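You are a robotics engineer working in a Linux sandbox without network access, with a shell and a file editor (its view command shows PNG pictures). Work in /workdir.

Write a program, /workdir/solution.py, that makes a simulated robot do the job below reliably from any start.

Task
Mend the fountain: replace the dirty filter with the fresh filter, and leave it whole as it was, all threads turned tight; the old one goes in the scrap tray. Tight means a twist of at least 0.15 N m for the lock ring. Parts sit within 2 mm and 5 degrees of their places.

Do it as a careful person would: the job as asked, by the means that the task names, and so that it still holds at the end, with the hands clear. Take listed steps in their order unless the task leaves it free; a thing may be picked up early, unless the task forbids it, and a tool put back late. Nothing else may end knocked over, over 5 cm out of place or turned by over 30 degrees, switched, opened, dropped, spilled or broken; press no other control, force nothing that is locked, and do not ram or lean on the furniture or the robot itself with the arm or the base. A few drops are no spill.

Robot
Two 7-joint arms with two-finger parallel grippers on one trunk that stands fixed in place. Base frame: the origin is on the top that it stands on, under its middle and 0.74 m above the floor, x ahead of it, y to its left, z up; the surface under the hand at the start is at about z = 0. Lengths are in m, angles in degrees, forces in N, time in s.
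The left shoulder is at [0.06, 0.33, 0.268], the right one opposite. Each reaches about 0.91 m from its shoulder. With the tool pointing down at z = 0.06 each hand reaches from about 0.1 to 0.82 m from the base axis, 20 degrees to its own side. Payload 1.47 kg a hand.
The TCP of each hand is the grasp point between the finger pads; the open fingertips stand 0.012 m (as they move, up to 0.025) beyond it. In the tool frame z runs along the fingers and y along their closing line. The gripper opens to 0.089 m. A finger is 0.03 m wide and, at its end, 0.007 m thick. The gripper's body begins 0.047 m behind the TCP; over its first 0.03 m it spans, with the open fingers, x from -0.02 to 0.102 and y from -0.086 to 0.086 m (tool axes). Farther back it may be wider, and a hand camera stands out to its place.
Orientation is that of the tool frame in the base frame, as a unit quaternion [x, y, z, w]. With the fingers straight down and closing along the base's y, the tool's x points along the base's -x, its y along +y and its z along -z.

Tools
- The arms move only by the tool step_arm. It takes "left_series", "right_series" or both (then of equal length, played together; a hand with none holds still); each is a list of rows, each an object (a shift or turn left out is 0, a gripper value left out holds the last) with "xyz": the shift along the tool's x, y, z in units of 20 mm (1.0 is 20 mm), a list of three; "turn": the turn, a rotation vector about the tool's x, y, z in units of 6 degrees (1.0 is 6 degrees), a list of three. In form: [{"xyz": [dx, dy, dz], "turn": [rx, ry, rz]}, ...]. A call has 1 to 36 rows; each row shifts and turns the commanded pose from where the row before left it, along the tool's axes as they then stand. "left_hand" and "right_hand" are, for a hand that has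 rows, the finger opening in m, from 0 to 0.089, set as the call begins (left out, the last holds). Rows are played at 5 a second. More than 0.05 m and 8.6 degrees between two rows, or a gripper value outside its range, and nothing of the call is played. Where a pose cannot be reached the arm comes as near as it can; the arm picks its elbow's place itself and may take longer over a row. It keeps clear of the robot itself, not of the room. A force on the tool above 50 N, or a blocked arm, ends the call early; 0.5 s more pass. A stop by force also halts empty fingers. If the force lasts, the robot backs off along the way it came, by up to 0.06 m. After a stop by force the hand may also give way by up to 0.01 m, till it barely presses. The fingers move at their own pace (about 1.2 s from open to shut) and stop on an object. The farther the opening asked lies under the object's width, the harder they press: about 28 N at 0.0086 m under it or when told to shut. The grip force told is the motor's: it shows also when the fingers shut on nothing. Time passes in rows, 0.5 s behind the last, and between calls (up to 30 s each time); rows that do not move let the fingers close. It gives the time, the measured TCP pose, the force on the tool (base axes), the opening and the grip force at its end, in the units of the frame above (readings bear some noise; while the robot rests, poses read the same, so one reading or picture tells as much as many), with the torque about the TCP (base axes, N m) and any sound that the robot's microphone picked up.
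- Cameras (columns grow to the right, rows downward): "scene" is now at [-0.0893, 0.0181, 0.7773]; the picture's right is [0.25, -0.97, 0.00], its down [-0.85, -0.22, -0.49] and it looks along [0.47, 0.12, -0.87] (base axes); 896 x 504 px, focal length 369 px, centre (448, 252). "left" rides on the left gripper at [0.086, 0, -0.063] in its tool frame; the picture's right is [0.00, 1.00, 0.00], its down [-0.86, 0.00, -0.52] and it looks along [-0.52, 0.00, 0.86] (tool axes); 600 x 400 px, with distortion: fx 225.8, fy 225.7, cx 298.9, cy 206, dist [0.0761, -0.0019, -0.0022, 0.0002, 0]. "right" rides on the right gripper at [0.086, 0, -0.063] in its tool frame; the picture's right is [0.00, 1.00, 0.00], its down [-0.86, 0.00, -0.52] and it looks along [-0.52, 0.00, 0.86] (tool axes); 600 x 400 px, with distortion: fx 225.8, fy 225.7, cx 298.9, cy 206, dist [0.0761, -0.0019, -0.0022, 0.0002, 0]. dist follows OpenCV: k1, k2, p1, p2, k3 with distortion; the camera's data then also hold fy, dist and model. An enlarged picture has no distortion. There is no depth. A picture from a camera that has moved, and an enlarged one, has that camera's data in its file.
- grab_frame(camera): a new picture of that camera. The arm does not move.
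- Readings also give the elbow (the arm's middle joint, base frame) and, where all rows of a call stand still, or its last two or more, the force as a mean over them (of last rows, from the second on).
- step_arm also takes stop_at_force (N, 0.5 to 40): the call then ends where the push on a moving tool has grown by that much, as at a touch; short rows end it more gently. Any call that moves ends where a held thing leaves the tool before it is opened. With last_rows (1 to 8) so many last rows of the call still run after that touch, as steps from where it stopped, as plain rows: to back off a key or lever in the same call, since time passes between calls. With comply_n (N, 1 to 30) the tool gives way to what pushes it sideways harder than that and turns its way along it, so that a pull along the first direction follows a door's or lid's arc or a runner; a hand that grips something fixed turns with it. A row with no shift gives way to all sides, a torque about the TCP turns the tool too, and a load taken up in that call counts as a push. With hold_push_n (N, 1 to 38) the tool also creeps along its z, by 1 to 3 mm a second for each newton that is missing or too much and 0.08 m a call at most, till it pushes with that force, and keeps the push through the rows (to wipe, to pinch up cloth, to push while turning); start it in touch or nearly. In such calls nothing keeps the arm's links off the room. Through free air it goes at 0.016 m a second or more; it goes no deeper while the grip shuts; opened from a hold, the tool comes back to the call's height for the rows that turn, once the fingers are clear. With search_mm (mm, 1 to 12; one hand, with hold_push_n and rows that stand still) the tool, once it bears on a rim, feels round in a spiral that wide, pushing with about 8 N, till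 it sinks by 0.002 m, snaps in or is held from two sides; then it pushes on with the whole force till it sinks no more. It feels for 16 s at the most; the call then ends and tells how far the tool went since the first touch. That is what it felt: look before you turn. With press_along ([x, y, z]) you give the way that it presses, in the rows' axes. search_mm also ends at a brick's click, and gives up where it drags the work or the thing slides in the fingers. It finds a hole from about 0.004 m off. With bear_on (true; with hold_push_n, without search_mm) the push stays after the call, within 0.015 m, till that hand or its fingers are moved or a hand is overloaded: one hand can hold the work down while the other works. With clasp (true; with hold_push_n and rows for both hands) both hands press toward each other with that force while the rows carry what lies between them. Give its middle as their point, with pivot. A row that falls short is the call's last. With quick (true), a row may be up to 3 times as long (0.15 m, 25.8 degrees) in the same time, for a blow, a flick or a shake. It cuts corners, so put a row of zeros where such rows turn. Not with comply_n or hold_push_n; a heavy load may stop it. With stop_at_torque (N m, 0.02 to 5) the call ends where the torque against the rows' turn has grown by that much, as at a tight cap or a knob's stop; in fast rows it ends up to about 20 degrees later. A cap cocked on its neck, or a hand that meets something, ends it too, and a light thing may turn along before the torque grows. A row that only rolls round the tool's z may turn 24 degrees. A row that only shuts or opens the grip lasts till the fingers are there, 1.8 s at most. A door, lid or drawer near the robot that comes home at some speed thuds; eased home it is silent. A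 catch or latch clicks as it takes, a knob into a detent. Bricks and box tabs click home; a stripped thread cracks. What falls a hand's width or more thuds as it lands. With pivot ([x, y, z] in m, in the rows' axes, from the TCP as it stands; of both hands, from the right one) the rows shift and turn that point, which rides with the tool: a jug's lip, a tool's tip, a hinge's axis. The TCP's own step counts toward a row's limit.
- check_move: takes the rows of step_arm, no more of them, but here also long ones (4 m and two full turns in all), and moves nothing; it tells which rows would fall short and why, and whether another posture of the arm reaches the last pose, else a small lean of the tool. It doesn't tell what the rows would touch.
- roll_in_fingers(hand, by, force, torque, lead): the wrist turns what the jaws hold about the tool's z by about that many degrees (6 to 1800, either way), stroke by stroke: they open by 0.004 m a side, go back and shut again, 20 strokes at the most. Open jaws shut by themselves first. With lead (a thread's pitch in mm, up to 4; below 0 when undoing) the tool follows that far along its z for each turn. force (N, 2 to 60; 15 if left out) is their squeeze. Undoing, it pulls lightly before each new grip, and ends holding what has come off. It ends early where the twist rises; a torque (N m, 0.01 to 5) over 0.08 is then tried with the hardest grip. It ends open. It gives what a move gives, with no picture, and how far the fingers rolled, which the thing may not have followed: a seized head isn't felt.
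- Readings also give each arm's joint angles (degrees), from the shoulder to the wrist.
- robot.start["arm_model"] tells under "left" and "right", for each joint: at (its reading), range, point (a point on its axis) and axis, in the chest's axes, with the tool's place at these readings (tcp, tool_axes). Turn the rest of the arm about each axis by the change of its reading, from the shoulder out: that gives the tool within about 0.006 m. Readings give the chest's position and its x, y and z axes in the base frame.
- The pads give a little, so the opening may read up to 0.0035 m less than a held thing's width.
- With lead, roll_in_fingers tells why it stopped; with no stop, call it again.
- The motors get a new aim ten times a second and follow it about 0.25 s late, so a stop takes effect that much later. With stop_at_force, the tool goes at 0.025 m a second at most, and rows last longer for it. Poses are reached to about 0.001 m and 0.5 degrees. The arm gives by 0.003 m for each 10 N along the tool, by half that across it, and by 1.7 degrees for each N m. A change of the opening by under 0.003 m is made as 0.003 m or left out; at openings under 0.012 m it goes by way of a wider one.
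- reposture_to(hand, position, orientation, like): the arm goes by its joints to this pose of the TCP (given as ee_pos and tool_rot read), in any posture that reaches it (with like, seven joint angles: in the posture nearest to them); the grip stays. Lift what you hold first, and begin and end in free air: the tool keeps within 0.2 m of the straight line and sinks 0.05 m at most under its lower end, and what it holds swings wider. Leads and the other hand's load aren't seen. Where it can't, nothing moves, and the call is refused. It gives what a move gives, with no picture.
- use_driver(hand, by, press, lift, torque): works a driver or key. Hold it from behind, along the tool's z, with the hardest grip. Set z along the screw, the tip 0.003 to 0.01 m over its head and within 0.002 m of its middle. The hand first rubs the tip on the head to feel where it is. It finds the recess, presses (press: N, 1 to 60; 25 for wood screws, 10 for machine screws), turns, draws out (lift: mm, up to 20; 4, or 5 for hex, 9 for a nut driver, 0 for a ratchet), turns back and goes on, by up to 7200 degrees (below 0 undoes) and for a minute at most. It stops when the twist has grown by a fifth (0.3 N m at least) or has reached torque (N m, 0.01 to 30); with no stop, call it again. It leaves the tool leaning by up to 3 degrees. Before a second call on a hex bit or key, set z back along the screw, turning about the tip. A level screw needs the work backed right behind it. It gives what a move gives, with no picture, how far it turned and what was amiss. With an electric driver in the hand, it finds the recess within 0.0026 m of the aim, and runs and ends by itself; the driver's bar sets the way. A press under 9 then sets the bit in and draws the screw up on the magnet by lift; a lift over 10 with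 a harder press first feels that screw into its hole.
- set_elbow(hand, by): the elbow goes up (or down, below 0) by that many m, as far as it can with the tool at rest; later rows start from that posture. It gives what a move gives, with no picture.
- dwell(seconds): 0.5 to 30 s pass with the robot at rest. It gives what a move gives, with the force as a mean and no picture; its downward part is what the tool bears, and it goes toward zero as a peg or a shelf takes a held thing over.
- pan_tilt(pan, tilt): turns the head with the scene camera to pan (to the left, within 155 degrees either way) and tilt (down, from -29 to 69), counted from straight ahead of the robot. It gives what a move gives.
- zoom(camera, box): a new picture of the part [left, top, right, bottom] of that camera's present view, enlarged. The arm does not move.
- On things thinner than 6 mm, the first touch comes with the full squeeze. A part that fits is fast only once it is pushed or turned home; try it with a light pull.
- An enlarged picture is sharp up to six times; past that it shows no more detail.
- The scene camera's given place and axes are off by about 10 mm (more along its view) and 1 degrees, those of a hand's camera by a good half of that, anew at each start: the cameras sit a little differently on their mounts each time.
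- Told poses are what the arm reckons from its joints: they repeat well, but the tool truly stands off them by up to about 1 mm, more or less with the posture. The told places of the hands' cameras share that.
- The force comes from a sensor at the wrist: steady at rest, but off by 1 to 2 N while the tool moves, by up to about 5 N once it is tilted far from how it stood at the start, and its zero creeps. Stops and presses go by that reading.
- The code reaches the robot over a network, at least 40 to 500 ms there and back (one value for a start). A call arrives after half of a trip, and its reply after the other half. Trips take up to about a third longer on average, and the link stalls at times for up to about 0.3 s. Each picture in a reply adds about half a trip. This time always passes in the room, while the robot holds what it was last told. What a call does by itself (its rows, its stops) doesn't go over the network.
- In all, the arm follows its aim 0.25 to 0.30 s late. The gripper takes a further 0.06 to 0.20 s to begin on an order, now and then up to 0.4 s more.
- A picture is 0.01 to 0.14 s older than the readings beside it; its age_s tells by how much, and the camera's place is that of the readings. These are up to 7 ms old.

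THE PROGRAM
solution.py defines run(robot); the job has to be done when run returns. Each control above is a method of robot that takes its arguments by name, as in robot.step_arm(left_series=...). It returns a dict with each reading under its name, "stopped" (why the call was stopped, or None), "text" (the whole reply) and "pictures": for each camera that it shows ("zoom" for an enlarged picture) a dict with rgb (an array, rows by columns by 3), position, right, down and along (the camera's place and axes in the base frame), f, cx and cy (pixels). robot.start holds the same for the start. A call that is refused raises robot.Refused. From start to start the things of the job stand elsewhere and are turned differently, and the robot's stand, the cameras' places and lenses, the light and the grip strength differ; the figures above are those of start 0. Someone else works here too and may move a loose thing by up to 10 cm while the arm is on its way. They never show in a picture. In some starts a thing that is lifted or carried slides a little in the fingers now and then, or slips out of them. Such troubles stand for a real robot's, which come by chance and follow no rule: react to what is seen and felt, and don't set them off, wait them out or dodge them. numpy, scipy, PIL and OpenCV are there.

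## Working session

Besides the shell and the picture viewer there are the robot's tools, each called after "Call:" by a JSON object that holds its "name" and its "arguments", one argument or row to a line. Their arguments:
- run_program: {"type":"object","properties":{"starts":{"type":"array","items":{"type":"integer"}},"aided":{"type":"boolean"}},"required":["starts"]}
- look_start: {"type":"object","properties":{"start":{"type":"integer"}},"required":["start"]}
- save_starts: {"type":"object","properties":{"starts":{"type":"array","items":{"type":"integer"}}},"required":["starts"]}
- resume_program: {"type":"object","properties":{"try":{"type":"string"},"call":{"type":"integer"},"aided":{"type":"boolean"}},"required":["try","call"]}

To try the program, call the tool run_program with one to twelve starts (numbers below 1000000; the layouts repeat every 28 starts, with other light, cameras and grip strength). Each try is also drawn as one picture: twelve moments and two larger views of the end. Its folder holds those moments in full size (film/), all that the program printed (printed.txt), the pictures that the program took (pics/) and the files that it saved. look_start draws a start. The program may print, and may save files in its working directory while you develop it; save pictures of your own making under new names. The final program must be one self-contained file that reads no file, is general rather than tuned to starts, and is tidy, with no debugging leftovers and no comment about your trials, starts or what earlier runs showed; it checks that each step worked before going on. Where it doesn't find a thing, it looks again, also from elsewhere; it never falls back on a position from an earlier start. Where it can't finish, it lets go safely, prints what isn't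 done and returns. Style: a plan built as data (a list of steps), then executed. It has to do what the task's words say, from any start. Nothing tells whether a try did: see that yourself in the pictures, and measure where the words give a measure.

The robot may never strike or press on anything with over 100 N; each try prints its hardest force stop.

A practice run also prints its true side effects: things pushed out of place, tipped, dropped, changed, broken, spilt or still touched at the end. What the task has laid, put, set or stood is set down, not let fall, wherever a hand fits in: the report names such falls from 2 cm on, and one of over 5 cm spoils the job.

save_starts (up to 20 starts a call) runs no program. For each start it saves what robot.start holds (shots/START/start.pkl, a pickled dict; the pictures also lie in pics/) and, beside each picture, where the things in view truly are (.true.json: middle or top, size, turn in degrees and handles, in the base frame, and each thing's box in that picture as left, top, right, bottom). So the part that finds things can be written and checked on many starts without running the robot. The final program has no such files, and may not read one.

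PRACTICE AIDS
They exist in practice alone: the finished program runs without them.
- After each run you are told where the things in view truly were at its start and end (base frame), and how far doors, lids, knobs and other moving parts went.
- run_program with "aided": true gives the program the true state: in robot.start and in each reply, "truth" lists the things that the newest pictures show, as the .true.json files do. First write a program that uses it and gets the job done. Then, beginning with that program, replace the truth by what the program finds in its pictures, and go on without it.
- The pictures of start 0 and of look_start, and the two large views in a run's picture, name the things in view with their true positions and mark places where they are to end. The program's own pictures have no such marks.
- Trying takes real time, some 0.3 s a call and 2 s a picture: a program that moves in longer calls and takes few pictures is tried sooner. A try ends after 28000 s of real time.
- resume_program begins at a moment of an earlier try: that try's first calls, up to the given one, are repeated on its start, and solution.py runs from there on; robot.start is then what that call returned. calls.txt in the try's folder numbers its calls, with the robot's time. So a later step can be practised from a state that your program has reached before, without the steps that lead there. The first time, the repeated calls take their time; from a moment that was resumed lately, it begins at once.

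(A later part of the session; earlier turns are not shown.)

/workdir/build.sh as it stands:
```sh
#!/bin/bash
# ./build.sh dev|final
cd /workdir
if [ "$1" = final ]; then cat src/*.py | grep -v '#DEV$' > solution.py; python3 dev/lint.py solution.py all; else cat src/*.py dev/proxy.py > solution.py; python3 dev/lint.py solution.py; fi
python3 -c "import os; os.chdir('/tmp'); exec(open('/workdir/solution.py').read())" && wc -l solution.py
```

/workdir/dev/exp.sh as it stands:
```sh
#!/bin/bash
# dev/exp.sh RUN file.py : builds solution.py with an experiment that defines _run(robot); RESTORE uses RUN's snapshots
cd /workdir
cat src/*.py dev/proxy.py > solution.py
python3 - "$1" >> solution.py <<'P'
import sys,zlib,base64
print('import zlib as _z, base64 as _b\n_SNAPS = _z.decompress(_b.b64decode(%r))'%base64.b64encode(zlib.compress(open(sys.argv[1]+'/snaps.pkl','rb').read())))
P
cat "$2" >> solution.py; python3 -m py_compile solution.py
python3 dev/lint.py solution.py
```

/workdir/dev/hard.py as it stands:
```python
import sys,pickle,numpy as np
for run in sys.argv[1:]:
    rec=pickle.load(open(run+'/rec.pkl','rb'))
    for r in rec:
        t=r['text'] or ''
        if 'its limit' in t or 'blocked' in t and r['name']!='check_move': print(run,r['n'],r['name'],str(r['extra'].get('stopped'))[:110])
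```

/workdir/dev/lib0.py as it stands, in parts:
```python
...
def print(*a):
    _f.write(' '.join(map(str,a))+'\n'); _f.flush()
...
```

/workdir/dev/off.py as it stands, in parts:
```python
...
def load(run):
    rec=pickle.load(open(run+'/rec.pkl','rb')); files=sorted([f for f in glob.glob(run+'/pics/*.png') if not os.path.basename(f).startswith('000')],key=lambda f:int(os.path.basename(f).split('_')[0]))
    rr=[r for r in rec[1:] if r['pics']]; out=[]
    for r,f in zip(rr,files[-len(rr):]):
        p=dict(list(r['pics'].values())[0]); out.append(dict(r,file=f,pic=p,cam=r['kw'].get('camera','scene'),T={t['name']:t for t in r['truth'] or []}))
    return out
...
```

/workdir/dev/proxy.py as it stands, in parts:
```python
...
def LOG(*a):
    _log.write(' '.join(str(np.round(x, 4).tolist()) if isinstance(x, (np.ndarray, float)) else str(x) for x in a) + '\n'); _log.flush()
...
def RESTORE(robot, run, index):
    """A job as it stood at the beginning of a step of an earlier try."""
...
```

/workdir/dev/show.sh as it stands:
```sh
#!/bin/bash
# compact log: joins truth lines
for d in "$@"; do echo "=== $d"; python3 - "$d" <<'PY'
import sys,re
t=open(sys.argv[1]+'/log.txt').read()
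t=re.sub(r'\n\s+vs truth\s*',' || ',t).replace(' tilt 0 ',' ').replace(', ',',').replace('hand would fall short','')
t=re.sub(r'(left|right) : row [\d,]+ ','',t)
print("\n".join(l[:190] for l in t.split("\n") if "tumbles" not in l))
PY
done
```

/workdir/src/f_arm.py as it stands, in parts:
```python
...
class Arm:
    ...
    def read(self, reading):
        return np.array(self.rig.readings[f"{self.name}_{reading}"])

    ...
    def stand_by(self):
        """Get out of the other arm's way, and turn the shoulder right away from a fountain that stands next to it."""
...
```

```bash
cd /workdir && cat > dev/x.py <<'E'
def _run(robot):
    job = RESTORE(robot, None, 6); room = job.room
    arm = job.arms[1]
    LOG(arm.flipped, arm.read('joint angles'))
    arm.stand_by()
    LOG(arm.flipped, arm.read('joint angles'), job.rig.readings['text'][:400])
E
dev/exp.sh runs/044_start61 dev/x.py
```

```text
(no output)
```

Call:
{"name": "resume_program", "arguments": {
  "try": "044_start61",
  "call": 140,
  "aided": true
}}

```text
start 61: the program ran to its end; ended at 290 s after 1 calls; force stops 0; side effects: none; picture: runs/046_start61/film.png
truly, at the start (base frame, m): fountain basin middle [0.246, 0.194, 0.077], turned -135.0 degrees; drinking dish middle [0.246, 0.194, 0.078], turned -135.0 degrees; fresh filter middle [0.205, -0.146, 0.008], turned -98.0 degrees; flower stem middle [0.246, 0.194, 0.119], turned -135.0 degrees; petal ring middle [0.246, 0.194, 0.141], turned -135.0 degrees; lock ring middle [0.246, 0.194, 0.097], turned -135.0 degrees; nozzle cap middle [0.246, 0.194, 0.157], turned -135.0 degrees; scrap top [0.359, 0.412, 0.001], turned -102.0 degrees; fountain leaflet middle [0.534, 0.151, 0.129], turned -97.0 degrees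; scrap tray middle [0.359, 0.412, 0.008], turned -102.0 degrees; clay flowerpot middle [0.484, 0.641, 0.049], turned -102.0 degrees
truly, at the end (base frame, m): fountain basin middle [0.246, 0.194, 0.077], turned -135.0 degrees; drinking dish middle [0.246, 0.194, 0.078], turned -135.0 degrees; fresh filter middle [0.205, -0.146, 0.008], turned -98.0 degrees; flower stem middle [0.246, 0.195, 0.119], turned -135.0 degrees; petal ring middle [0.246, 0.195, 0.141], turned -137.0 degrees; lock ring middle [0.246, 0.194, 0.097], turned -135.0 degrees; nozzle cap middle [0.3, 0.04, 0.005], turned -167.0 degrees; scrap top [0.359, 0.412, 0.001], turned -102.0 degrees; fountain leaflet middle [0.534, 0.151, 0.129], turned -97.0 degrees; scrap tray middle [0.359, 0.412, 0.008], turned -102.0 degrees; steel cat dish middle [0.534, -0.298, 0.018], turned -102.0 degrees; steel cat dish middle [0.251, -0.383, 0.018], turned -102.0 degrees
```

```bash
cd /workdir && cat runs/046_start61/log.txt | cut -c1-400; tail -3 runs/046_start61/calls.txt
```

```text
True [-12.3, 18.2, -61.1, 74.0, -157.3, -72.7, 164.4]
False [-23.1, -21.1, -26.2, 116.6, -13.4, 57.9, 10.2] time: 289.9
left_ee_pos: [0.2985, 0.0413, 0.0767]
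left_tool_rot: [0.866, -0.499, 0.003, 0.006]
left_contact_force: [-0.5, 0.5, 0.2]
left_ft_torque: [-0.07, -0.08, 0.0]
left_width: 0.0463
left_grip_force: 0.0
left_joint angles: [42.0, -2.4, 8.3, 148.3, 1.5, 33.6, -10.8]
left_elbow: [0.084, 0.2979, 0.563]
right_ee_pos: [0.3355, -0.7229, 0.3982]
right_tool_rot: [0.865, -0.453, 0.192, 0.099]
right_con
real 3 cpu 0 {'reposture_to': [1, 2.6]}
139 284.1 s step_arm
140 284.6 s zoom
141 289.9 s reposture_to
```

```bash
cd /workdir && ./build.sh dev && cp -r src dev/src_v5
```

```text
1682 solution.py
```

Call:
{"name": "run_program", "arguments": {
  "starts": [59,60,64,65,67,69,70,71,72,73,74,75],
  "aided": true
}}

```text
start 59: the program ran to its end; ended at 1086 s after 464 calls; force stops 2, the hardest at 50 N; side effects: none; picture: runs/047_start59/film.png
truly, at the start (base frame, m): fountain basin middle [0.196, 0.16, 0.077], turned -125.0 degrees; drinking dish middle [0.196, 0.16, 0.079], turned -125.0 degrees; fresh filter middle [0.197, -0.083, 0.008], turned -101.0 degrees; flower stem middle [0.196, 0.16, 0.119], turned -125.0 degrees; petal ring middle [0.196, 0.16, 0.141], turned -125.0 degrees; nozzle cap middle [0.196, 0.16, 0.158], turned -125.0 degrees; scrap top [0.303, 0.368, 0.001], turned -103.0 degrees; clay flowerpot middle [0.433, 0.595, 0.05], turned -103.0 degrees; steel cat dish middle [0.458, -0.346, 0.019], turned -103.0 degrees; scrap tray middle [0.303, 0.368, 0.008], turned -103.0 degrees; clay flowerpot middle [0.632, 0.394, 0.061], turned -103.0 degrees
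truly, at the end (base frame, m): fountain basin middle [0.196, 0.16, 0.077], turned -125.0 degrees; drinking dish middle [0.197, 0.161, 0.079], turned -125.0 degrees; fresh filter middle [0.196, 0.158, 0.06], turned 176.0 degrees; flower stem middle [0.196, 0.16, 0.119], turned 55.0 degrees; petal ring middle [0.197, 0.159, 0.141], turned -123.0 degrees; lock ring middle [0.196, 0.16, 0.097], turned 5.0 degrees; nozzle cap middle [0.196, 0.16, 0.158], turned -112.0 degrees; dirty filter middle [0.307, 0.368, 0.012], turned -73.0 degrees; scrap top [0.303, 0.368, 0.001], turned -103.0 degrees; clay flowerpot middle [0.433, 0.595, 0.05], turned -103.0 degrees
take off the drinking dish: the drinking dish does not come free
put back the drinking dish: the drinking dish slipped out of the fingers
The fountain is whole again with the fresh filter, and the dirty one lies in the scrap tray.

start 60: the program ran to its end; ended at 1036 s after 438 calls; force stops 0; side effects: none; picture: runs/047_start60/film.png
truly, at the start (base frame, m): fountain basin middle [0.27, -0.171, 0.079], turned -124.0 degrees; drinking dish middle [0.27, -0.171, 0.081], turned -124.0 degrees; fresh filter middle [0.245, -0.281, 0.008], turned -101.0 degrees; flower stem middle [0.271, -0.167, 0.121], turned -126.0 degrees; petal ring middle [0.271, -0.166, 0.143], turned -127.0 degrees; lock ring middle [0.27, -0.17, 0.099], turned -124.0 degrees; nozzle cap middle [0.271, -0.165, 0.159], turned -124.0 degrees; scrap top [0.222, 0.118, -0.002], turned 68.0 degrees; fountain leaflet middle [0.496, 0.148, 0.127], turned -86.0 degrees; scrap tray middle [0.222, 0.118, 0.005], turned 68.0 degrees; steel cat dish middle [0.392, -0.462, 0.016], turned -78.0 degrees; steel cat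 dish middle [0.618, -0.273, 0.016], turned -78.0 degrees
truly, at the end (base frame, m): fountain basin middle [0.266, -0.173, 0.074], turned -128.0 degrees; drinking dish middle [0.266, -0.173, 0.076], turned -128.0 degrees; fresh filter middle [0.266, -0.173, 0.057], turned -68.0 degrees; flower stem middle [0.265, -0.173, 0.116], turned -127.0 degrees; petal ring middle [0.266, -0.172, 0.138], turned -128.0 degrees; lock ring middle [0.266, -0.173, 0.094], turned -79.0 degrees; nozzle cap middle [0.266, -0.173, 0.155], turned -38.0 degrees; dirty filter middle [0.225, 0.124, 0.009], turned -128.0 degrees; scrap top [0.222, 0.118, -0.002], turned 68.0 degrees; clay flowerpot middle [0.199, 0.57, 0.047], turned -78.0 degrees; clay flowerpot middle [0.464, 0.472, 0.058], turned -78.0 degrees
The fountain is whole again with the fresh filter, and the dirty one lies in the scrap tray.

start 64: the program ran to its end; ended at 1118 s after 429 calls; force stops 0; side effects: none; picture: runs/047_start64/film.png
truly, at the start (base frame, m): fountain basin middle [0.227, 0.076, 0.075], turned -94.0 degrees; drinking dish middle [0.227, 0.076, 0.076], turned -94.0 degrees; fresh filter middle [0.185, -0.132, 0.006], turned -91.0 degrees; flower stem middle [0.227, 0.076, 0.117], turned -94.0 degrees; petal ring middle [0.227, 0.076, 0.139], turned -94.0 degrees; lock ring middle [0.227, 0.076, 0.095], turned -94.0 degrees; nozzle cap middle [0.227, 0.076, 0.155], turned -94.0 degrees; scrap top [0.345, 0.32, -0.001], turned -98.0 degrees; fountain leaflet middle [0.551, 0.055, 0.127], turned -101.0 degrees; scrap tray middle [0.345, 0.32, 0.006], turned -98.0 degrees; clay flowerpot middle [0.456, 0.556, 0.048], turned -98.0 degrees
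truly, at the end (base frame, m): fountain basin middle [0.227, 0.076, 0.075], turned -94.0 degrees; drinking dish middle [0.226, 0.077, 0.076], turned 25.0 degrees; flower stem middle [0.227, 0.076, 0.117], turned -95.0 degrees; petal ring middle [0.228, 0.076, 0.139], turned -94.0 degrees; lock ring middle [0.227, 0.076, 0.095], turned -177.0 degrees; nozzle cap middle [0.227, 0.076, 0.155], turned -94.0 degrees; dirty filter middle [0.346, 0.32, 0.01], turned -9.0 degrees; scrap top [0.345, 0.32, -0.001], turned -98.0 degrees; clay flowerpot middle [0.456, 0.556, 0.048], turned -98.0 degrees
put back the flower stem: the fingers missed the flower stem
The fountain is whole again with the fresh filter, and the dirty one lies in the scrap tray.

start 65: the program ran to its end; ended at 1024 s after 431 calls; force stops 0; side effects: none; picture: runs/047_start65/film.png
truly, at the start (base frame, m): fountain basin middle [0.174, 0.139, 0.077], turned -66.0 degrees; drinking dish middle [0.174, 0.139, 0.079], turned -66.0 degrees; fresh filter middle [0.314, -0.047, 0.008], turned -74.0 degrees; flower stem middle [0.174, 0.139, 0.119], turned -66.0 degrees; petal ring middle [0.174, 0.139, 0.141], turned -66.0 degrees; lock ring middle [0.174, 0.139, 0.097], turned -66.0 degrees; nozzle cap middle [0.174, 0.139, 0.158], turned -66.0 degrees; scrap top [0.205, 0.39, 0.001], turned -87.0 degrees; fountain leaflet middle [0.493, 0.155, 0.13], turned -85.0 degrees; scrap tray middle [0.205, 0.39, 0.008], turned -87.0 degrees; clay flowerpot middle [0.514, 0.508, 0.061], turned -87.0 degrees
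truly, at the end (base frame, m): fountain basin middle [0.174, 0.139, 0.077], turned -66.0 degrees; drinking dish middle [0.174, 0.139, 0.079], turned -66.0 degrees; fresh filter middle [0.173, 0.138, 0.06], turned -6.0 degrees; flower stem middle [0.173, 0.139, 0.119], turned -66.0 degrees; petal ring middle [0.174, 0.139, 0.141], turned -65.0 degrees; lock ring middle [0.174, 0.139, 0.097], turned -143.0 degrees; nozzle cap middle [0.174, 0.139, 0.158], turned -171.0 degrees; dirty filter middle [0.206, 0.392, 0.012], turned 3.0 degrees; scrap top [0.205, 0.39, 0.001], turned -87.0 degrees; clay flowerpot middle [0.266, 0.644, 0.05], turned -87.0 degrees; clay flowerpot middle [0.514, 0.508, 0.061], turned -87.0 degrees
The fountain is whole again with the fresh filter, and the dirty one lies in the scrap tray.

start 67: the program ran to its end; ended at 1059 s after 461 calls; force stops 0; side effects: none; picture: runs/047_start67/film.png
truly, at the start (base frame, m): fountain basin middle [0.255, 0.147, 0.072], turned -79.0 degrees; drinking dish middle [0.255, 0.147, 0.074], turned -79.0 degrees; fresh filter middle [0.215, -0.19, 0.003], turned -83.0 degrees; flower stem middle [0.255, 0.147, 0.114], turned -79.0 degrees; petal ring middle [0.255, 0.147, 0.136], turned -79.0 degrees; lock ring middle [0.255, 0.147, 0.092], turned -79.0 degrees; nozzle cap middle [0.255, 0.147, 0.153], turned -79.0 degrees; dirty filter middle [0.255, 0.147, 0.055], turned -79.0 degrees; scrap top [0.217, 0.37, -0.004], turned -90.0 degrees; fountain leaflet middle [0.517, 0.051, 0.125], turned -94.0 degrees; clay flowerpot middle [0.294, 0.62, 0.045], turned -90.0 degrees; clay flowerpot middle [0.533, 0.468, 0.055], turned -90.0 degrees; scrap tray middle [0.217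, 0.37, 0.003], turned -90.0 degrees; steel cat dish middle [0.528, -0.292, 0.014], turned -90.0 degrees
truly, at the end (base frame, m): fountain basin middle [0.255, 0.147, 0.072], turned -79.0 degrees; drinking dish middle [0.255, 0.146, 0.074], turned -78.0 degrees; flower stem middle [0.255, 0.147, 0.114], turned 102.0 degrees; petal ring middle [0.255, 0.147, 0.136], turned -80.0 degrees; lock ring middle [0.255, 0.147, 0.092], turned -25.0 degrees; nozzle cap middle [0.255, 0.147, 0.153], turned -95.0 degrees; dirty filter middle [0.219, 0.371, 0.007], turned 14.0 degrees; scrap top [0.217, 0.37, -0.004], turned -90.0 degrees; clay flowerpot middle [0.294, 0.62, 0.045], turned -90.0 degrees
put in the fresh filter: the fingers missed the fresh filter
The fountain is whole again with the fresh filter, and the dirty one lies in the scrap tray.

start 69: the program ran to its end; ended at 1270 s after 504 calls; force stops 0; side effects: none; picture: runs/047_start69/film.png
truly, at the start (base frame, m): fountain basin middle [0.254, -0.282, 0.089], turned -112.0 degrees; drinking dish middle [0.254, -0.282, 0.091], turned -112.0 degrees; fresh filter middle [0.218, -0.335, 0.007], turned -76.0 degrees; flower stem middle [0.259, -0.274, 0.13], turned -111.0 degrees; petal ring middle [0.261, -0.27, 0.151], turned -111.0 degrees; lock ring middle [0.256, -0.278, 0.109], turned -112.0 degrees; nozzle cap middle [0.263, -0.268, 0.168], turned -112.0 degrees; scrap top [0.276, 0.216, 0.0], turned -94.0 degrees; steel cat dish middle [0.268, -0.586, 0.017], turned -94.0 degrees; fountain leaflet middle [0.565, -0.094, 0.128], turned -97.0 degrees; steel cat dish middle [0.538, -0.467, 0.017], turned -94.0 degrees
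truly, at the end (base frame, m): fountain basin middle [0.309, -0.176, 0.076], turned -107.0 degrees; drinking dish middle [0.31, -0.176, 0.077], turned 44.0 degrees; fresh filter middle [0.309, -0.177, 0.059], turned 73.0 degrees; flower stem middle [0.309, -0.176, 0.117], turned -105.0 degrees; petal ring middle [0.31, -0.176, 0.139], turned -108.0 degrees; lock ring middle [0.309, -0.176, 0.096], turned -62.0 degrees; nozzle cap middle [0.309, -0.176, 0.156], turned -104.0 degrees; dirty filter middle [0.272, 0.214, 0.011], turned 161.0 degrees; scrap top [0.276, 0.216, 0.0], turned -94.0 degrees; steel cat dish middle [0.268, -0.586, 0.017], turned -94.0 degrees; clay flowerpot middle [0.37, 0.459, 0.048], turned -94.0 degrees
take off the drinking dish: the drinking dish slipped out of the fingers
take off the drinking dish: the drinking dish slipped out of the fingers
The fountain is whole again with the fresh filter, and the dirty one lies in the scrap tray.

start 70: the program ran to its end; ended at 1143 s after 478 calls; force stops 0; side effects: none; picture: runs/047_start70/film.png
truly, at the start (base frame, m): fountain basin middle [0.198, 0.166, 0.072], turned -94.0 degrees; drinking dish middle [0.198, 0.166, 0.073], turned -94.0 degrees; fresh filter middle [0.28, -0.138, 0.003], turned -83.0 degrees; flower stem middle [0.198, 0.166, 0.114], turned -94.0 degrees; petal ring middle [0.198, 0.166, 0.136], turned -94.0 degrees; lock ring middle [0.198, 0.166, 0.092], turned -94.0 degrees; nozzle cap middle [0.198, 0.166, 0.152], turned -94.0 degrees; scrap top [0.242, 0.427, -0.004], turned -87.0 degrees; clay flowerpot middle [0.303, 0.681, 0.045], turned -87.0 degrees; clay flowerpot middle [0.551, 0.545, 0.055], turned -87.0 degrees;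 fountain leaflet middle [0.515, 0.226, 0.125], turned -80.0 degrees; scrap tray middle [0.242, 0.427, 0.003], turned -87.0 degrees
truly, at the end (base frame, m): fountain basin middle [0.198, 0.166, 0.072], turned -94.0 degrees; drinking dish middle [0.199, 0.166, 0.073], turned -94.0 degrees; flower stem middle [0.198, 0.167, 0.114], turned -93.0 degrees; petal ring middle [0.198, 0.165, 0.136], turned -95.0 degrees; lock ring middle [0.198, 0.166, 0.092], turned -40.0 degrees; nozzle cap middle [0.198, 0.166, 0.152], turned -169.0 degrees; dirty filter middle [0.244, 0.428, 0.007], turned -12.0 degrees; scrap top [0.242, 0.427, -0.004], turned -87.0 degrees; clay flowerpot middle [0.303, 0.681, 0.045], turned -87.0 degrees; clay flowerpot middle [0.551, 0.545, 0.055], turned -87.0 degrees
tighten the lock ring: the right arm did not get through
tighten the lock ring: the right arm did not get through
The fountain is whole again with the fresh filter, and the dirty one lies in the scrap tray.

start 71: the program ran to its end; ended at 996 s after 415 calls; force stops 0; side effects: none; picture: runs/047_start71/film.png
truly, at the start (base frame, m): fountain basin middle [0.276, 0.12, 0.075], turned -128.0 degrees; drinking dish middle [0.276, 0.12, 0.076], turned -128.0 degrees; fresh filter middle [0.287, -0.188, 0.006], turned -94.0 degrees; flower stem middle [0.276, 0.12, 0.117], turned -128.0 degrees; petal ring middle [0.276, 0.12, 0.139], turned -128.0 degrees; lock ring middle [0.276, 0.12, 0.095], turned -128.0 degrees; nozzle cap middle [0.276, 0.12, 0.155], turned -128.0 degrees; scrap top [0.327, 0.368, -0.001], turned -99.0 degrees; scrap tray middle [0.327, 0.368, 0.006], turned -99.0 degrees; fountain leaflet middle [0.551, 0.029,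 0.128], turned -103.0 degrees; clay flowerpot middle [0.439, 0.604, 0.048], turned -99.0 degrees; clay flowerpot middle [0.654, 0.419, 0.058], turned -99.0 degrees
truly, at the end (base frame, m): fountain basin middle [0.276, 0.12, 0.075], turned -128.0 degrees; drinking dish middle [0.276, 0.121, 0.076], turned -128.0 degrees; fresh filter middle [0.275, 0.119, 0.058], turned 53.0 degrees; flower stem middle [0.276, 0.12, 0.117], turned -128.0 degrees; petal ring middle [0.276, 0.12, 0.139], turned -128.0 degrees; lock ring middle [0.276, 0.12, 0.095], turned 149.0 degrees; nozzle cap middle [0.276, 0.12, 0.155], turned -128.0 degrees; dirty filter middle [0.329, 0.369, 0.01], turned -69.0 degrees; scrap top [0.327, 0.368, -0.001], turned -99.0 degrees; clay flowerpot middle [0.439, 0.604, 0.048], turned -99.0 degrees
The fountain is whole again with the fresh filter, and the dirty one lies in the scrap tray.

start 72: the program ran to its end; ended at 999 s after 428 calls; force stops 0; side effects: none; picture: runs/047_start72/film.png
truly, at the start (base frame, m): fountain basin middle [0.307, 0.202, 0.073], turned -106.0 degrees; drinking dish middle [0.307, 0.202, 0.075], turned -106.0 degrees; fresh filter middle [0.123, -0.136, 0.004], turned -108.0 degrees; flower stem middle [0.307, 0.202, 0.115], turned -106.0 degrees; petal ring middle [0.307, 0.202, 0.137], turned -106.0 degrees; lock ring middle [0.307, 0.202, 0.093], turned -106.0 degrees; nozzle cap middle [0.307, 0.202, 0.153], turned -106.0 degrees; scrap top [0.306, 0.428, -0.003], turned -94.0 degrees; clay flowerpot middle [0.627, 0.508, 0.056], turned -94.0 degrees; clay flowerpot middle [0.396, 0.673, 0.046], turned -94.0 degrees; scrap tray middle [0.306, 0.428, 0.004], turned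 -94.0 degrees; fountain leaflet middle [0.544, 0.146, 0.126], turned -94.0 degrees
truly, at the end (base frame, m): fountain basin middle [0.307, 0.202, 0.073], turned -106.0 degrees; drinking dish middle [0.307, 0.202, 0.075], turned -106.0 degrees; fresh filter middle [0.308, 0.201, 0.056], turned -166.0 degrees; flower stem middle [0.307, 0.202, 0.115], turned -107.0 degrees; petal ring middle [0.307, 0.202, 0.137], turned -108.0 degrees; lock ring middle [0.307, 0.202, 0.093], turned -53.0 degrees; nozzle cap middle [0.307, 0.202, 0.153], turned -152.0 degrees; dirty filter middle [0.307, 0.43, 0.008], turned -34.0 degrees; scrap top [0.306, 0.428, -0.003], turned -94.0 degrees; clay flowerpot middle [0.396, 0.673, 0.046], turned -94.0 degrees
put in the fresh filter: the fingers missed the fresh filter
The fountain is whole again with the fresh filter, and the dirty one lies in the scrap tray.

start 73: the program ran to its end; ended at 1030 s after 429 calls; force stops 0; side effects: none; picture: runs/047_start73/film.png
truly, at the start (base frame, m): fountain basin middle [0.192, 0.126, 0.072], turned -107.0 degrees; drinking dish middle [0.192, 0.126, 0.073], turned -107.0 degrees; fresh filter middle [0.229, -0.121, 0.003], turned -98.0 degrees; flower stem middle [0.192, 0.126, 0.114], turned -107.0 degrees; petal ring middle [0.192, 0.126, 0.136], turned -107.0 degrees; nozzle cap middle [0.192, 0.126, 0.152], turned -107.0 degrees; scrap top [0.274, 0.356, -0.004], turned -89.0 degrees; fountain leaflet middle [0.552, 0.092, 0.125], turned -107.0 degrees; clay flowerpot middle [0.342, 0.607, 0.045], turned -89.0 degrees; clay flowerpot middle [0.586, 0.464, 0.055], turned -89.0 degrees; scrap tray middle [0.274, 0.356, 0.003], turned -89.0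 degrees
truly, at the end (base frame, m): fountain basin middle [0.192, 0.126, 0.072], turned -107.0 degrees; drinking dish middle [0.192, 0.126, 0.073], turned -107.0 degrees; fresh filter middle [0.194, 0.126, 0.055], turned 132.0 degrees; flower stem middle [0.192, 0.126, 0.114], turned -106.0 degrees; petal ring middle [0.193, 0.126, 0.136], turned -105.0 degrees; lock ring middle [0.192, 0.126, 0.092], turned -56.0 degrees; nozzle cap middle [0.192, 0.126, 0.152], turned -93.0 degrees; dirty filter middle [0.285, 0.356, 0.007], turned -44.0 degrees; scrap top [0.274, 0.356, -0.004], turned -89.0 degrees; clay flowerpot middle [0.342, 0.607, 0.045], turned -89.0 degrees
The fountain is whole again with the fresh filter, and the dirty one lies in the scrap tray.

start 74: the program ran to its end; ended at 1074 s after 427 calls; force stops 0; side effects: none; picture: runs/047_start74/film.png
truly, at the start (base frame, m): fountain basin middle [0.199, 0.089, 0.075], turned -73.0 degrees; drinking dish middle [0.199, 0.089, 0.076], turned -73.0 degrees; fresh filter middle [0.26, -0.117, 0.006], turned -92.0 degrees; flower stem middle [0.199, 0.089, 0.117], turned -73.0 degrees; petal ring middle [0.199, 0.089, 0.139], turned -73.0 degrees; lock ring middle [0.199, 0.089, 0.095], turned -73.0 degrees; nozzle cap middle [0.199, 0.089, 0.155], turned -73.0 degrees; scrap top [0.271, 0.402, -0.001], turned -86.0 degrees; fountain leaflet middle [0.58, 0.067, 0.127], turned -90.0 degrees; clay flowerpot middle [0.331, 0.656, 0.048], turned -86.0 degrees; scrap tray middle [0.271, 0.402, 0.006], turned -86.0 degrees; clay flowerpot middle [0.579, 0.522, 0.058], turned -86.0 degrees
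truly, at the end (base frame, m): fountain basin middle [0.199, 0.089, 0.075], turned -73.0 degrees; drinking dish middle [0.199, 0.089, 0.076], turned -43.0 degrees; fresh filter middle [0.199, 0.09, 0.058], turned 167.0 degrees; flower stem middle [0.199, 0.089, 0.117], turned -73.0 degrees; petal ring middle [0.199, 0.089, 0.139], turned 168.0 degrees; lock ring middle [0.199, 0.089, 0.095], turned 131.0 degrees; nozzle cap middle [0.199, 0.089, 0.155], turned -148.0 degrees; dirty filter middle [0.272, 0.403, 0.01], turned 4.0 degrees; clay flowerpot middle [0.331, 0.656, 0.048], turned -86.0 degrees
put back the drinking dish: the fingers missed the drinking dish
The fountain is whole again with the fresh filter, and the dirty one lies in the scrap tray.

start 75: the program ran to its end; ended at 969 s after 419 calls; force stops 0; side effects: none; picture: runs/047_start75/film.png
truly, at the start (base frame, m): fountain basin middle [0.227, 0.081, 0.08], turned -123.0 degrees; drinking dish middle [0.227, 0.081, 0.081], turned -123.0 degrees; fresh filter middle [0.181, -0.222, 0.011], turned -93.0 degrees; flower stem middle [0.227, 0.081, 0.122], turned -123.0 degrees; petal ring middle [0.227, 0.081, 0.144], turned -123.0 degrees; nozzle cap middle [0.227, 0.081, 0.16], turned -123.0 degrees; scrap top [0.242, 0.335, 0.004], turned -94.0 degrees; fountain leaflet middle [0.518, -0.035, 0.132], turned -104.0 degrees; clay flowerpot middle [0.563, 0.414, 0.063], turned -94.0 degrees; clay flowerpot middle [0.333, 0.58, 0.052], turned -94.0 degrees; scrap tray middle [0.242, 0.335, 0.011], turned -94.0 degrees
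truly, at the end (base frame, m): fountain basin middle [0.227, 0.081, 0.08], turned -123.0 degrees; drinking dish middle [0.226, 0.081, 0.081], turned -123.0 degrees; fresh filter middle [0.227, 0.082, 0.063], turned -62.0 degrees; flower stem middle [0.227, 0.082, 0.122], turned -123.0 degrees; petal ring middle [0.227, 0.082, 0.144], turned -122.0 degrees; lock ring middle [0.227, 0.081, 0.1], turned -64.0 degrees; nozzle cap middle [0.227, 0.081, 0.16], turned 133.0 degrees; dirty filter middle [0.246, 0.335, 0.015], turned -64.0 degrees; scrap top [0.242, 0.335, 0.004], turned -94.0 degrees; clay flowerpot middle [0.333, 0.58, 0.052], turned -94.0 degrees
The fountain is whole again with the fresh filter, and the dirty one lies in the scrap tray.
```

```bash
cd /workdir && python3 dev/hard.py runs/047_start*; for s in 59 69 70; do dev/show.sh runs/047_start$s | grep -B5 -A7 TROUBLE | cut -c1-170; echo =======; done
```

```text
runs/047_start59 224 step_arm stopped in row 1 (left hand): the force on the tool passed its limit at 50 N (the readings are from after the 
runs/047_start59 458 step_arm stopped in row 15 (left hand): the force on the tool passed its limit at 50 N (the readings are from after the
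runs/047_start70 365 step_arm stopped in row 1 (left hand): the arm was blocked (upper arm on the other arm); the commanded pose is now the 
[211] t=491.8 9 take off the drinking dish
  holds drinking dish [('l',3.3,130)] 9
  fountain 0.78 || [0.1,0.3,0.3] 0 [218] || [0.3,-0.0,0.3] 0 [218]
  on post drinking dish 0.83 True [-0.1,0.3,0.3] 0.2 || [0.2,0.3,0.1] 0 [218]
  seized 0.0388 [0.3,-0.3,-0.1] [0.5,0.9,-0.3]
TROUBLE [224] the drinking dish does not come free pop
  holds drinking dish [('l',2.2,130)] 9
  fountain 0.74 || [-1.0,0.4,0.5] 4 [231] || [-0.7,-0.1,0.5] 0 [231]
  on post drinking dish 0.83 True [-0.3,0.4,0.3] 0.2 || [0.0,0.3,0.2] 0 [231]
  seized 0.0384 [-0.1,-0.0,-0.3] [0.6,0.3,0.2]
  load left drinking dish 0.79 0.78 [-1.0,0.2,0.3] [-0.0,0.5,0.2] || [-0.1,-0.3,-0.1] 0 [241]
  set down True [0.3,-0.0,0.8] [0.18,0.58,-0.0026]
  measure drinking dish 0.93 0 || [0.4,0.1,0.2] -1 [246]
--
  on post fresh filter 0.66 True [0.5,-0.6,-0.1] 1.0 || [0.5,0.9,-0.2] 0 [286]
[286] t=663.7 12 put back the drinking dish
  holds drinking dish [('l',0.9,-150)] 11
  measure drinking dish 0.92 0 || [0.5,-0.0,0.1] -1 [290]
  seized 0.0384 [0.3,0.0,-0.2] [-0.1,-0.2,1.5]
TROUBLE [295] the drinking dish slipped out of the fingers pop
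  search drinking dish scene 0.39
  measure drinking dish 0.31 10 || [8.6,-429.4,65.5] -3 [302]
  search drinking dish scene 0.18
  search drinking dish left 0.95
  measure drinking dish 0.98 0 || [2.2,0.9,-0.2] 0 [306]
  holds drinking dish [('l',2.4,-149)] 11
  measure drinking dish 0.93 0 || [0.4,-0.2,0.1] 0 [310]
=======
[238] t=608.5 9 take off the drinking dish
  holds drinking dish [('r',4.0,-121)] 22
  fountain 0.74 || [-1.0,-0.9,-0.0] 0 [242] || [-0.7,-0.4,-0.0] 0 [242]
  on post drinking dish 0.84 True [-0.2,-0.3,0.3] 0.4 || [-0.9,0.2,0.8] 0 [242]
  seized 0.0384 [0.4,0.6,-0.4] [0.2,0.3,-0.1]
TROUBLE [246] the drinking dish slipped out of the fingers pop
  holds drinking dish [('r',3.4,-121)] 22
  fountain 0.77 || [-0.0,0.7,0.2] 0 [253] || [-0.2,0.7,0.2] 0 [253]
  on post drinking dish 0.85 True [0.3,-0.1,0.1] 0.2 || [-0.9,0.6,0.8] 0 [253]
  seized 0.0387 [0.0,0.0,-0.4] [-0.2,-0.4,0.4]
  HEARD thud [260]
  STOPPED [260] stopped in row 9 (right hand): the held thing left the tool; the commanded pose is now the measured one
TROUBLE [260] the drinking dish slipped out of the fingers popthud
  search drinking dish scene 0.15
  search drinking dish scene 0.13
  search drinking dish left 0.43
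  measure drinking dish 0.92 0 || [3.3,-2.3,0.1] 1 [278]
  holds drinking dish [('r',4.7,14)] 6
  measure drinking dish 0.96 0 || [0.6,-0.6,0.9] 1 [286]
  seized 0.0387 [0.0,-0.3,0.1] [0.1,0.8,0.5]
=======
  holds lock ring [('r',0.8,-136)] 42
  fountain 0.82 || [0.7,-0.3,0.7] 30 [315] || [0.4,-0.1,0.7] 0 [315]
  on post lock ring 0.61 True [-0.1,0.0,5.8] 0.0 || [0.3,-0.1,0.6]  [315]
  seized 0.0331 [-0.5,-0.2,0.2] [-1.4,-0.4,0.0]
  rolled 9 the twist at the wrist rose to the torque asked for 10.0 [0.0,0.2,-8.1]
TROUBLE [361] the right arm did not get through pop
  STOPPED [365] stopped in row 1 (left hand): the arm was blocked (upper arm on the other arm); the commanded pose is now the measured one
  holds lock ring [('r',0.8,-136)] 42
  check right [0.1984,0.1659,0.1197] -136 7 (row 3: the arm would meet the other arm; short by 0.004 m and 35.0 degrees; another posture of the arm reaches the last pose)
  check right [0.1984,0.1659,0.1197] -166 8 (row 3: the arm would meet the other arm; short by 0.003 m and 31.0 degrees; another posture of the arm reaches the last pose)
  check right [0.1984,0.1659,0.1197] 164 9 (row 3: the arm would meet the other arm; short by 0.003 m and 28.0 degrees; another posture of the arm reaches the last pose)
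  check right [0.1984,0.1659,0.1197] 134 9 (row 3: the arm would meet the other arm; short by 0.003 m and 37.0 degrees; another posture of the arm reaches the last pose)
  check right [0.1984,0.1659,0.1197] 29 4 (row 2: the arm would meet the other arm; short by 0.021 m and 2.0 degrees; another posture of the arm reaches the last pose)
  fountain 0.75 || [0.7,0.4,0.4] 0 [374] || [0.6,0.7,0.4] 0 [374]
  on post lock ring 0.58 True [-2.8,-0.7,3.7] 0.4 || [-1.6,-1.1,4.1]  [374]
  seized 0.0329 [-0.3,-0.7,-0.2] [-0.7,-2.3,-0.2]
TROUBLE [380] the right arm did not get through pop
  holds lock ring [('r',0.8,-135)] 42
  check right [0.1986,0.1667,0.1194] -135 8 (row 2: the arm would meet the other arm; short by 0.006 m and 31.0 degrees; another posture of the arm reaches the last pose)
  check right [0.1986,0.1667,0.1194] -165 9 (row 2: the arm would meet the other arm; short by 0.005 m and 29.0 degrees; another posture of the arm reaches the last pose)
  check right [0.1986,0.1667,0.1194] 165 9 (row 2: the arm would meet the other arm; short by 0.005 m and 34.0 degrees; another posture of the arm reaches the last pose)
  check right [0.1986,0.1667,0.1194] 135 10 (row 2: the arm would meet the other arm; short by 0.004 m and 32.0 degrees; another posture of the arm reaches the last pose)
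  check right [0.1986,0.1667,0.1194] 30 4 (row 2: the arm would meet the other arm; short by 0.026 m and 28.0 degrees; another posture of the arm reaches the last pose)
  check right [0.1986,0.1667,0.1194] -105 7 (row 2: the arm would meet the other arm; short by 0.007 m and 34.0 degrees; another posture of the arm reaches the last pose)
=======
```

```bash
cd /workdir && python3 dev/rec.py runs/047_start70 354 382 | cut -c1-200; python3 - <<'E'
import pickle,numpy as np
rec=pickle.load(open('/workdir/runs/047_start70/rec.pkl','rb'))
for n in (315,355,356,357,358,359,360,361,362,363,364,365,366,374,380):
    s=rec[n]['state']; print(n,rec[n]['name'],*[(s[h+'_joint angles'],s[h+'_elbow']) for h in('left','right')], s['left_contact_force'])
print(rec[361]['text'][-500:]); print(rec[380]['text'][-400:])
E
dev/show.sh runs/047_start70 | sed -n '/TROUBLE .380/,/15 put/p' | grep -v check | cut -c1-150
```

```text
354 step_ r series=1 p 198.2,165.6,112.4 z -0.00,0.00,-1.00 yaw -75.5 F -0.8,-1.4,-0.5 T 0.21,-0.12,-0.01 w45.1  
355 roll_ r by=120 lead=2 torque=0.25 p 198.3,165.7,111.3 z -0.01,0.00,-1.00 yaw -75.3 F -0.6,-1.8,-0.7 T 0.27,-0.10,-0.01 w49.2  
356 step_ r series=1 hand=0.045 p 198.4,165.7,111.2 z -0.01,0.00,-1.00 yaw -75.3 F -0.6,-1.7,-0.7 T 0.26,-0.09,-0.02 w45.1  
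357 step_ r series=1 p 198.2,165.8,111.3 z 0.01,-0.00,-1.00 yaw -75.8 F -0.8,-1.9,-0.7 T 0.29,-0.12,-0.01 w45.1  
358 step_ r series=1 p 198.2,165.8,111.2 z 0.00,-0.00,-1.00 yaw -75.8 F -0.8,-1.9,-0.8 T 0.30,-0.12,-0.01 w45.1  
359 roll_ r by=120 lead=2 torque=0.25 p 198.4,166.1,111.6 z 0.00,0.00,-1.00 yaw 31.2 F -0.9,-1.1,-0.5 T 0.17,-0.14,-0.02 w49.2 t at the wrist rose to the torque asked for 
360 step_ r series=1 hand=0.071 p 198.4,166.0,111.5 z 0.00,0.00,-1.00 yaw 31.2 F -1.1,-1.2,-0.5 T 0.18,-0.17,-0.01 w71.2  
361 step_ r series=8 p 198.4,165.5,182.9 z 0.00,0.00,-1.00 yaw 31.2 F -0.9,-1.5,-0.5 T 0.23,-0.14,-0.02 w71.2  
362 grab_ l
363 grab_ r
364 step_ r series=1 hand=0.083 p 198.4,165.5,182.6 z 0.00,0.00,-1.00 yaw 31.1 F -0.7,-1.6,-0.7 T 0.22,-0.14,-0.02 w83.3  
365 step_ r series=10 p 198.4,165.5,182.6 z 0.00,0.00,-1.00 yaw 31.1 F -0.6,-1.8,-0.7 T 0.24,-0.12,-0.02 w83.3 in row 1 (left hand): the arm was blocked (upper arm 
366 step_ r series=10 p 198.6,165.3,184.4 z 0.00,0.00,-1.00 yaw 31.1 F 0.0,-2.1,-1.2 T 0.20,-0.10,-0.03 w82.8  
373 step_ r series=13 hand=0.056 p 197.7,164.5,205.3 z 0.00,0.00,-1.00 yaw 29.5 F -0.8,-1.4,-0.6 T 0.23,-0.12,-0.02 w55.9  
374 zoom r
375 step_ r series=1 p 198.4,165.6,205.2 z 0.00,0.00,-1.00 yaw 29.5 F -0.9,-1.9,-0.5 T 0.29,-0.13,-0.02 w55.9  
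376 step_ r series=1 p 198.0,166.4,205.3 z 0.00,0.00,-1.00 yaw 29.5 F -0.8,-2.0,-0.6 T 0.30,-0.13,-0.02 w55.9  
377 step_ r series=21 force=5.0 p 198.2,166.2,119.3 z 0.00,0.00,-1.00 yaw 29.5 F -0.7,-1.6,-0.7 T 0.24,-0.11,-0.01 w55.9  
378 step_ r series=1 hand=0.0 p 198.3,166.0,119.2 z 0.00,0.00,-1.00 yaw 29.5 F -0.7,-2.3,-0.2 T 0.21,-0.08,-0.06 w32.9  
379 step_ r series=1 hand=0.045 p 198.3,166.0,119.2 z 0.00,0.00,-1.00 yaw 29.5 F -0.8,-1.5,-0.7 T 0.23,-0.12,-0.01 w45.1  
380 step_ r series=9 p 196.8,166.4,119.8 z 0.01,-0.00,-1.00 yaw 68.8 F -0.8,-1.4,-0.5 T 0.20,-0.13,-0.02 w45.1  
381 grab_ l
382 grab_ r
315 zoom ([-36.1, -19.4, -15.6, 116.7, -7.8, 57.3, 5.7], [0.0119, 0.3119, 0.5609]) ([-71.9, -11.7, 143.8, 109.0, 8.1, 61.7, 24.6], [0.058, -0.224, 0.5461]) [-0.5, -0.5, -0.1]
355 roll_in_fingers ([-36.1, -19.4, -15.6, 116.7, -7.8, 57.3, 5.7], [0.0119, 0.3119, 0.5609]) ([-45.2, -38.7, 110.7, 113.3, 43.4, 59.3, -59.8], [-0.045, -0.1549, 0.485]) [-1.1, 0.1, 0.3]
356 step_arm ([-36.1, -19.4, -15.6, 116.7, -7.8, 57.3, 5.7], [0.0119, 0.3119, 0.5609]) ([-45.2, -38.7, 110.7, 113.3, 43.4, 59.3, -59.8], [-0.0441, -0.155, 0.4849]) [-1.1, -0.1, 0.5]
357 step_arm ([-36.1, -19.4, -15.6, 116.7, -7.8, 57.3, 5.7], [0.0119, 0.3119, 0.5609]) ([-44.8, -39.2, 110.4, 113.2, 43.1, 59.3, -58.8], [-0.0469, -0.1551, 0.4842]) [-0.8, -0.1, 0.2]
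358 step_arm ([-36.1, -19.4, -15.6, 116.7, -7.8, 57.3, 5.7], [0.0119, 0.3119, 0.5609]) ([-44.8, -39.2, 110.5, 113.2, 43.1, 59.3, -58.9], [-0.0469, -0.1551, 0.4842]) [-0.9, 0.1, 0.2]
359 roll_in_fingers ([-36.1, -19.4, -15.6, 116.7, -7.8, 57.3, 5.7], [0.0119, 0.3119, 0.5609]) ([-57.7, -25.9, 128.0, 115.0, 26.1, 51.3, -154.9], [0.0109, -0.1749, 0.5169]) [-0.9, 0.0, 0.2]
360 step_arm ([-36.1, -19.4, -15.6, 116.7, -7.8, 57.3, 5.7], [0.0119, 0.3119, 0.5609]) ([-57.7, -25.9, 128.0, 115.0, 26.1, 51.3, -154.9], [0.0109, -0.1749, 0.5169]) [-0.8, -0.1, 0.3]
361 step_arm ([-36.1, -19.4, -15.6, 116.7, -7.8, 57.3, 5.7], [0.0119, 0.3119, 0.5609]) ([-52.8, -19.1, 121.9, 110.7, 18.6, 60.1, -150.0], [0.0219, -0.2061, 0.5358]) [-0.8, -0.2, 0.2]
362 grab_frame ([-36.1, -19.4, -15.6, 116.7, -7.8, 57.3, 5.7], [0.0119, 0.3119, 0.5609]) ([-52.8, -19.1, 121.9, 110.7, 18.6, 60.1, -150.0], [0.0219, -0.2061, 0.5358]) [-0.8, -0.2, 0.2]
363 grab_frame ([-36.1, -19.4, -15.6, 116.7, -7.8, 57.3, 5.7], [0.0119, 0.3119, 0.5609]) ([-52.8, -19.1, 121.9, 110.7, 18.6, 60.1, -150.0], [0.0219, -0.2061, 0.5358]) [-0.8, -0.2, 0.2]
364 step_arm ([-36.1, -19.4, -15.6, 116.7, -7.8, 57.3, 5.7], [0.0119, 0.3119, 0.5609]) ([-52.8, -19.2, 122.0, 110.7, 18.6, 60.1, -150.0], [0.0211, -0.2059, 0.536]) [-0.7, -0.3, 0.2]
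365 step_arm ([-36.1, -19.4, -15.6, 116.7, -7.8, 57.3, 5.7], [0.0119, 0.3119, 0.5609]) ([-52.8, -19.2, 122.0, 110.7, 18.6, 60.1, -150.0], [0.0211, -0.2059, 0.536]) [-0.6, 0.0, 0.1]
366 step_arm ([-36.1, -19.4, -15.6, 116.7, -7.8, 57.3, 5.7], [0.0119, 0.3119, 0.5609]) ([-52.7, -19.0, 121.8, 110.5, 18.4, 60.4, -149.9], [0.0221, -0.2058, 0.5359]) [-0.8, -0.1, 0.3]
374 zoom ([-36.1, -19.4, -15.6, 116.7, -7.8, 57.3, 5.7], [0.0119, 0.3119, 0.5609]) ([-49.2, -18.4, 117.6, 108.8, 18.1, 63.6, -148.2], [0.0201, -0.2119, 0.5378]) [-0.8, 0.0, 0.3]
380 step_arm ([-36.1, -19.4, -15.6, 116.7, -7.8, 57.3, 5.7], [0.0119, 0.3119, 0.5609]) ([-100.3, -16.0, 174.8, 115.5, 1.2, 48.6, -174.9], [0.0881, -0.202, 0.5351]) [-0.8, -0.2, 0.3]
-0.14, -0.02]
right_width: 0.0712
right_grip_force: 0.0
right_joint angles: [-52.8, -19.1, 121.9, 110.7, 18.6, 60.1, -150.0]
right_elbow: [0.0219, -0.2061, 0.5358]
right hand out of reach, approached as far as the arm can: row 7 (row 7: the arm would meet the other arm; short by 0.01 m and 0.0 degrees)
right joints allow a turn about the tool's z of: [40.0, 0.0]
chest position: [-0.0001, -0.0002, 0.2679]
chest axes: [[1.0, 0.0, 0.0], [0.0, 1.0, 0.0], [0.0, 0.0, 1.0]]
head pan, tilt: [18.3, 65.0]
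t_elbow: [0.0881, -0.202, 0.5351]
right hand out of reach, approached as far as the arm can: row 7 (row 7: joint 3, 7 at its end (1 is at the shoulder); short by 0.001 m and 7.0 degrees)
right joints allow a turn about the tool's z of: [360.0, 0.0]
chest position: [-0.0001, -0.0002, 0.2679]
chest axes: [[1.0, 0.0, 0.0], [0.0, 1.0, 0.0], [0.0, 0.0, 1.0]]
head pan, tilt: [18.3, 65.0]
stops so far: 1
TROUBLE [380] the right arm did not get through pop
  holds lock ring [('r',0.8,-135)] 42
  fountain 0.78 || [1.2,-0.5,0.7] 0 [403] || [0.9,-0.6,0.7] 0 [403]
  on post lock ring 0.54 True [0.9,-2.5,5.4] 0.7 || [2.8,-2.4,6.1]  [403]
  seized 0.034 [0.1,-0.2,-0.7] [-2.1,-0.6,0.9]
  rolled 0 the twist at the wrist rose to the torque asked for 1.0 [0.4,0.4,-0.8]
  fountain 0.84 || [1.2,-0.4,0.7] 0 [413] || [0.9,-0.3,0.7] 0 [413]
  on post lock ring 0.58 True [-0.1,-0.0,-0.2] 0.1 || [0.8,-0.3,0.5]  [413]
[413] t=1021.6 15 put back the flower stem
```

```bash
cd /workdir && ls runs/047_start70/film; sed -n '361p;365p' runs/047_start70/calls.txt; python3 - <<'E'
import pickle,numpy as np,glob
for run in sorted(glob.glob('/workdir/runs/04[347]_start*')):
    rec=pickle.load(open(f'{run}/rec.pkl','rb')); o=[]
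    for h in('left','right'):
        J=np.array([r['state'][h+'_joint angles'] for r in rec]); P=np.array([r['state'][h+'_ee_pos'] for r in rec])
        sb=(abs(P[:,2]-0.398)<0.004)&(abs(P[:,1])>0.7)
        o.append(f"{h[0]} j3max {np.abs(J[:,2]).max():.0f}@{np.abs(J[:,2]).argmax()} standby {J[sb,2].min():.0f}..{J[sb,2].max():.0f} j1 {J[sb,0].min():.0f}..{J[sb,0].max():.0f}")
    print(run[14:],*o,sep=' | ')
E
```

```text
00_0s.png
01_33s.png
02_75s.png
03_117s.png
04_180s.png
05_255s.png
06_361s.png
07_514s.png
08_721s.png
09_842s.png
10_993s.png
11_1143s.png
361 944.9 s step_arm
365 946.8 s step_arm
043_start10 | l j3max 33@28 standby -33..10 j1 -67..-14 | r j3max 64@123 standby -20..3 j1 -59..-31
043_start20 | l j3max 68@303 standby -28..20 j1 -79..-20 | r j3max 43@74 standby -33..-22 j1 -29..-14
044_start49 | l j3max 50@63 standby -29..7 j1 -63..-20 | r j3max 32@99 standby -32..-1 j1 -53..-16
044_start52 | l j3max 53@29 standby -53..-14 j1 -72..-9 | r j3max 70@76 standby -22..-18 j1 -34..-28
044_start53 | l j3max 38@2 standby -34..-27 j1 -22..-13 | r j3max 164@106 standby -21..133 j1 -173..-30
044_start54 | l j3max 112@414 standby -47..-9 j1 -121..-43 | r j3max 55@92 standby -21..36 j1 -100..-30
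044_start55 | l j3max 41@149 standby -41..-13 j1 -39..-2 | r j3max 39@224 standby -39..-6 j1 -47..-6
044_start56 | l j3max 42@161 standby -34..-5 j1 -49..-13 | r j3max 45@79 standby -29..-25 j1 -25..-20
044_start57 | l j3max 52@219 standby -46..-12 j1 -41..6 | r j3max 49@440 standby -29..-6 j1 -48..-20
044_start58 | l j3max 41@2 standby -35..-24 j1 -26..-11 | r j3max 36@5 standby -32..-20 j1 -30..-15
044_start61 | l j3max 36@67 standby -36..-8 j1 -45..-10 | r j3max 134@122 standby -85..-28 j1 -21..-4
044_start62 | l j3max 43@51 standby -42..-10 j1 -43..-1 | r j3max 141@108 standby -34..-26 j1 -23..-13
044_start63 | l j3max 154@304 standby -154..-11 j1 -42..93 | r j3max 158@378 standby -21..134 j1 -175..-29
044_start68 | l j3max 47@57 standby -35..-12 j1 -41..-11 | r j3max 48@71 standby -39..-5 j1 -50..-6
047_start59 | l j3max 49@67 standby -49..0 j1 -55..11 | r j3max 84@94 standby -22..36 j1 -100..-28
047_start60 | l j3max 36@64 standby -33..-7 j1 -46..-14 | r j3max 49@164 standby -44..-7 j1 -47..1
047_start64 | l j3max 44@156 standby -31..-18 j1 -33..-17 | r j3max 49@98 standby -23..-13 j1 -39..-27
047_start65 | l j3max 72@280 standby -43..-19 j1 -32..-0 | r j3max 161@124 standby -28..133 j1 -173..-20
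047_start67 | l j3max 59@216 standby -38..-7 j1 -47..-8 | r j3max 168@118 standby -21..134 j1 -175..-30
047_start69 | l j3max 38@162 standby -38..-11 j1 -41..-8 | r j3max 107@94 standby -42..0 j1 -55..-1
047_start70 | l j3max 68@421 standby -39..-5 j1 -49..-6 | r j3max 175@380 standby -31..133 j1 -173..-17
047_start71 | l j3max 49@222 standby -37..-12 j1 -40..-9 | r j3max 63@80 standby -28..-10 j1 -44..-21
047_start72 | l j3max 47@58 standby -33..-2 j1 -52..-15 | r j3max 70@79 standby -45..-6 j1 -48..3
047_start73 | l j3max 51@66 standby -51..-16 j1 -36..16 | r j3max 171@201 standby -30..133 j1 -174..-18
047_start74 | l j3max 108@223 standby -42..-14 j1 -38..-2 | r j3max 74@103 standby -29..-16 j1 -36..-19
047_start75 | l j3max 74@286 standby -32..2 j1 -57..-15 | r j3max 64@113 standby -15..-5 j1 -50..-37
```

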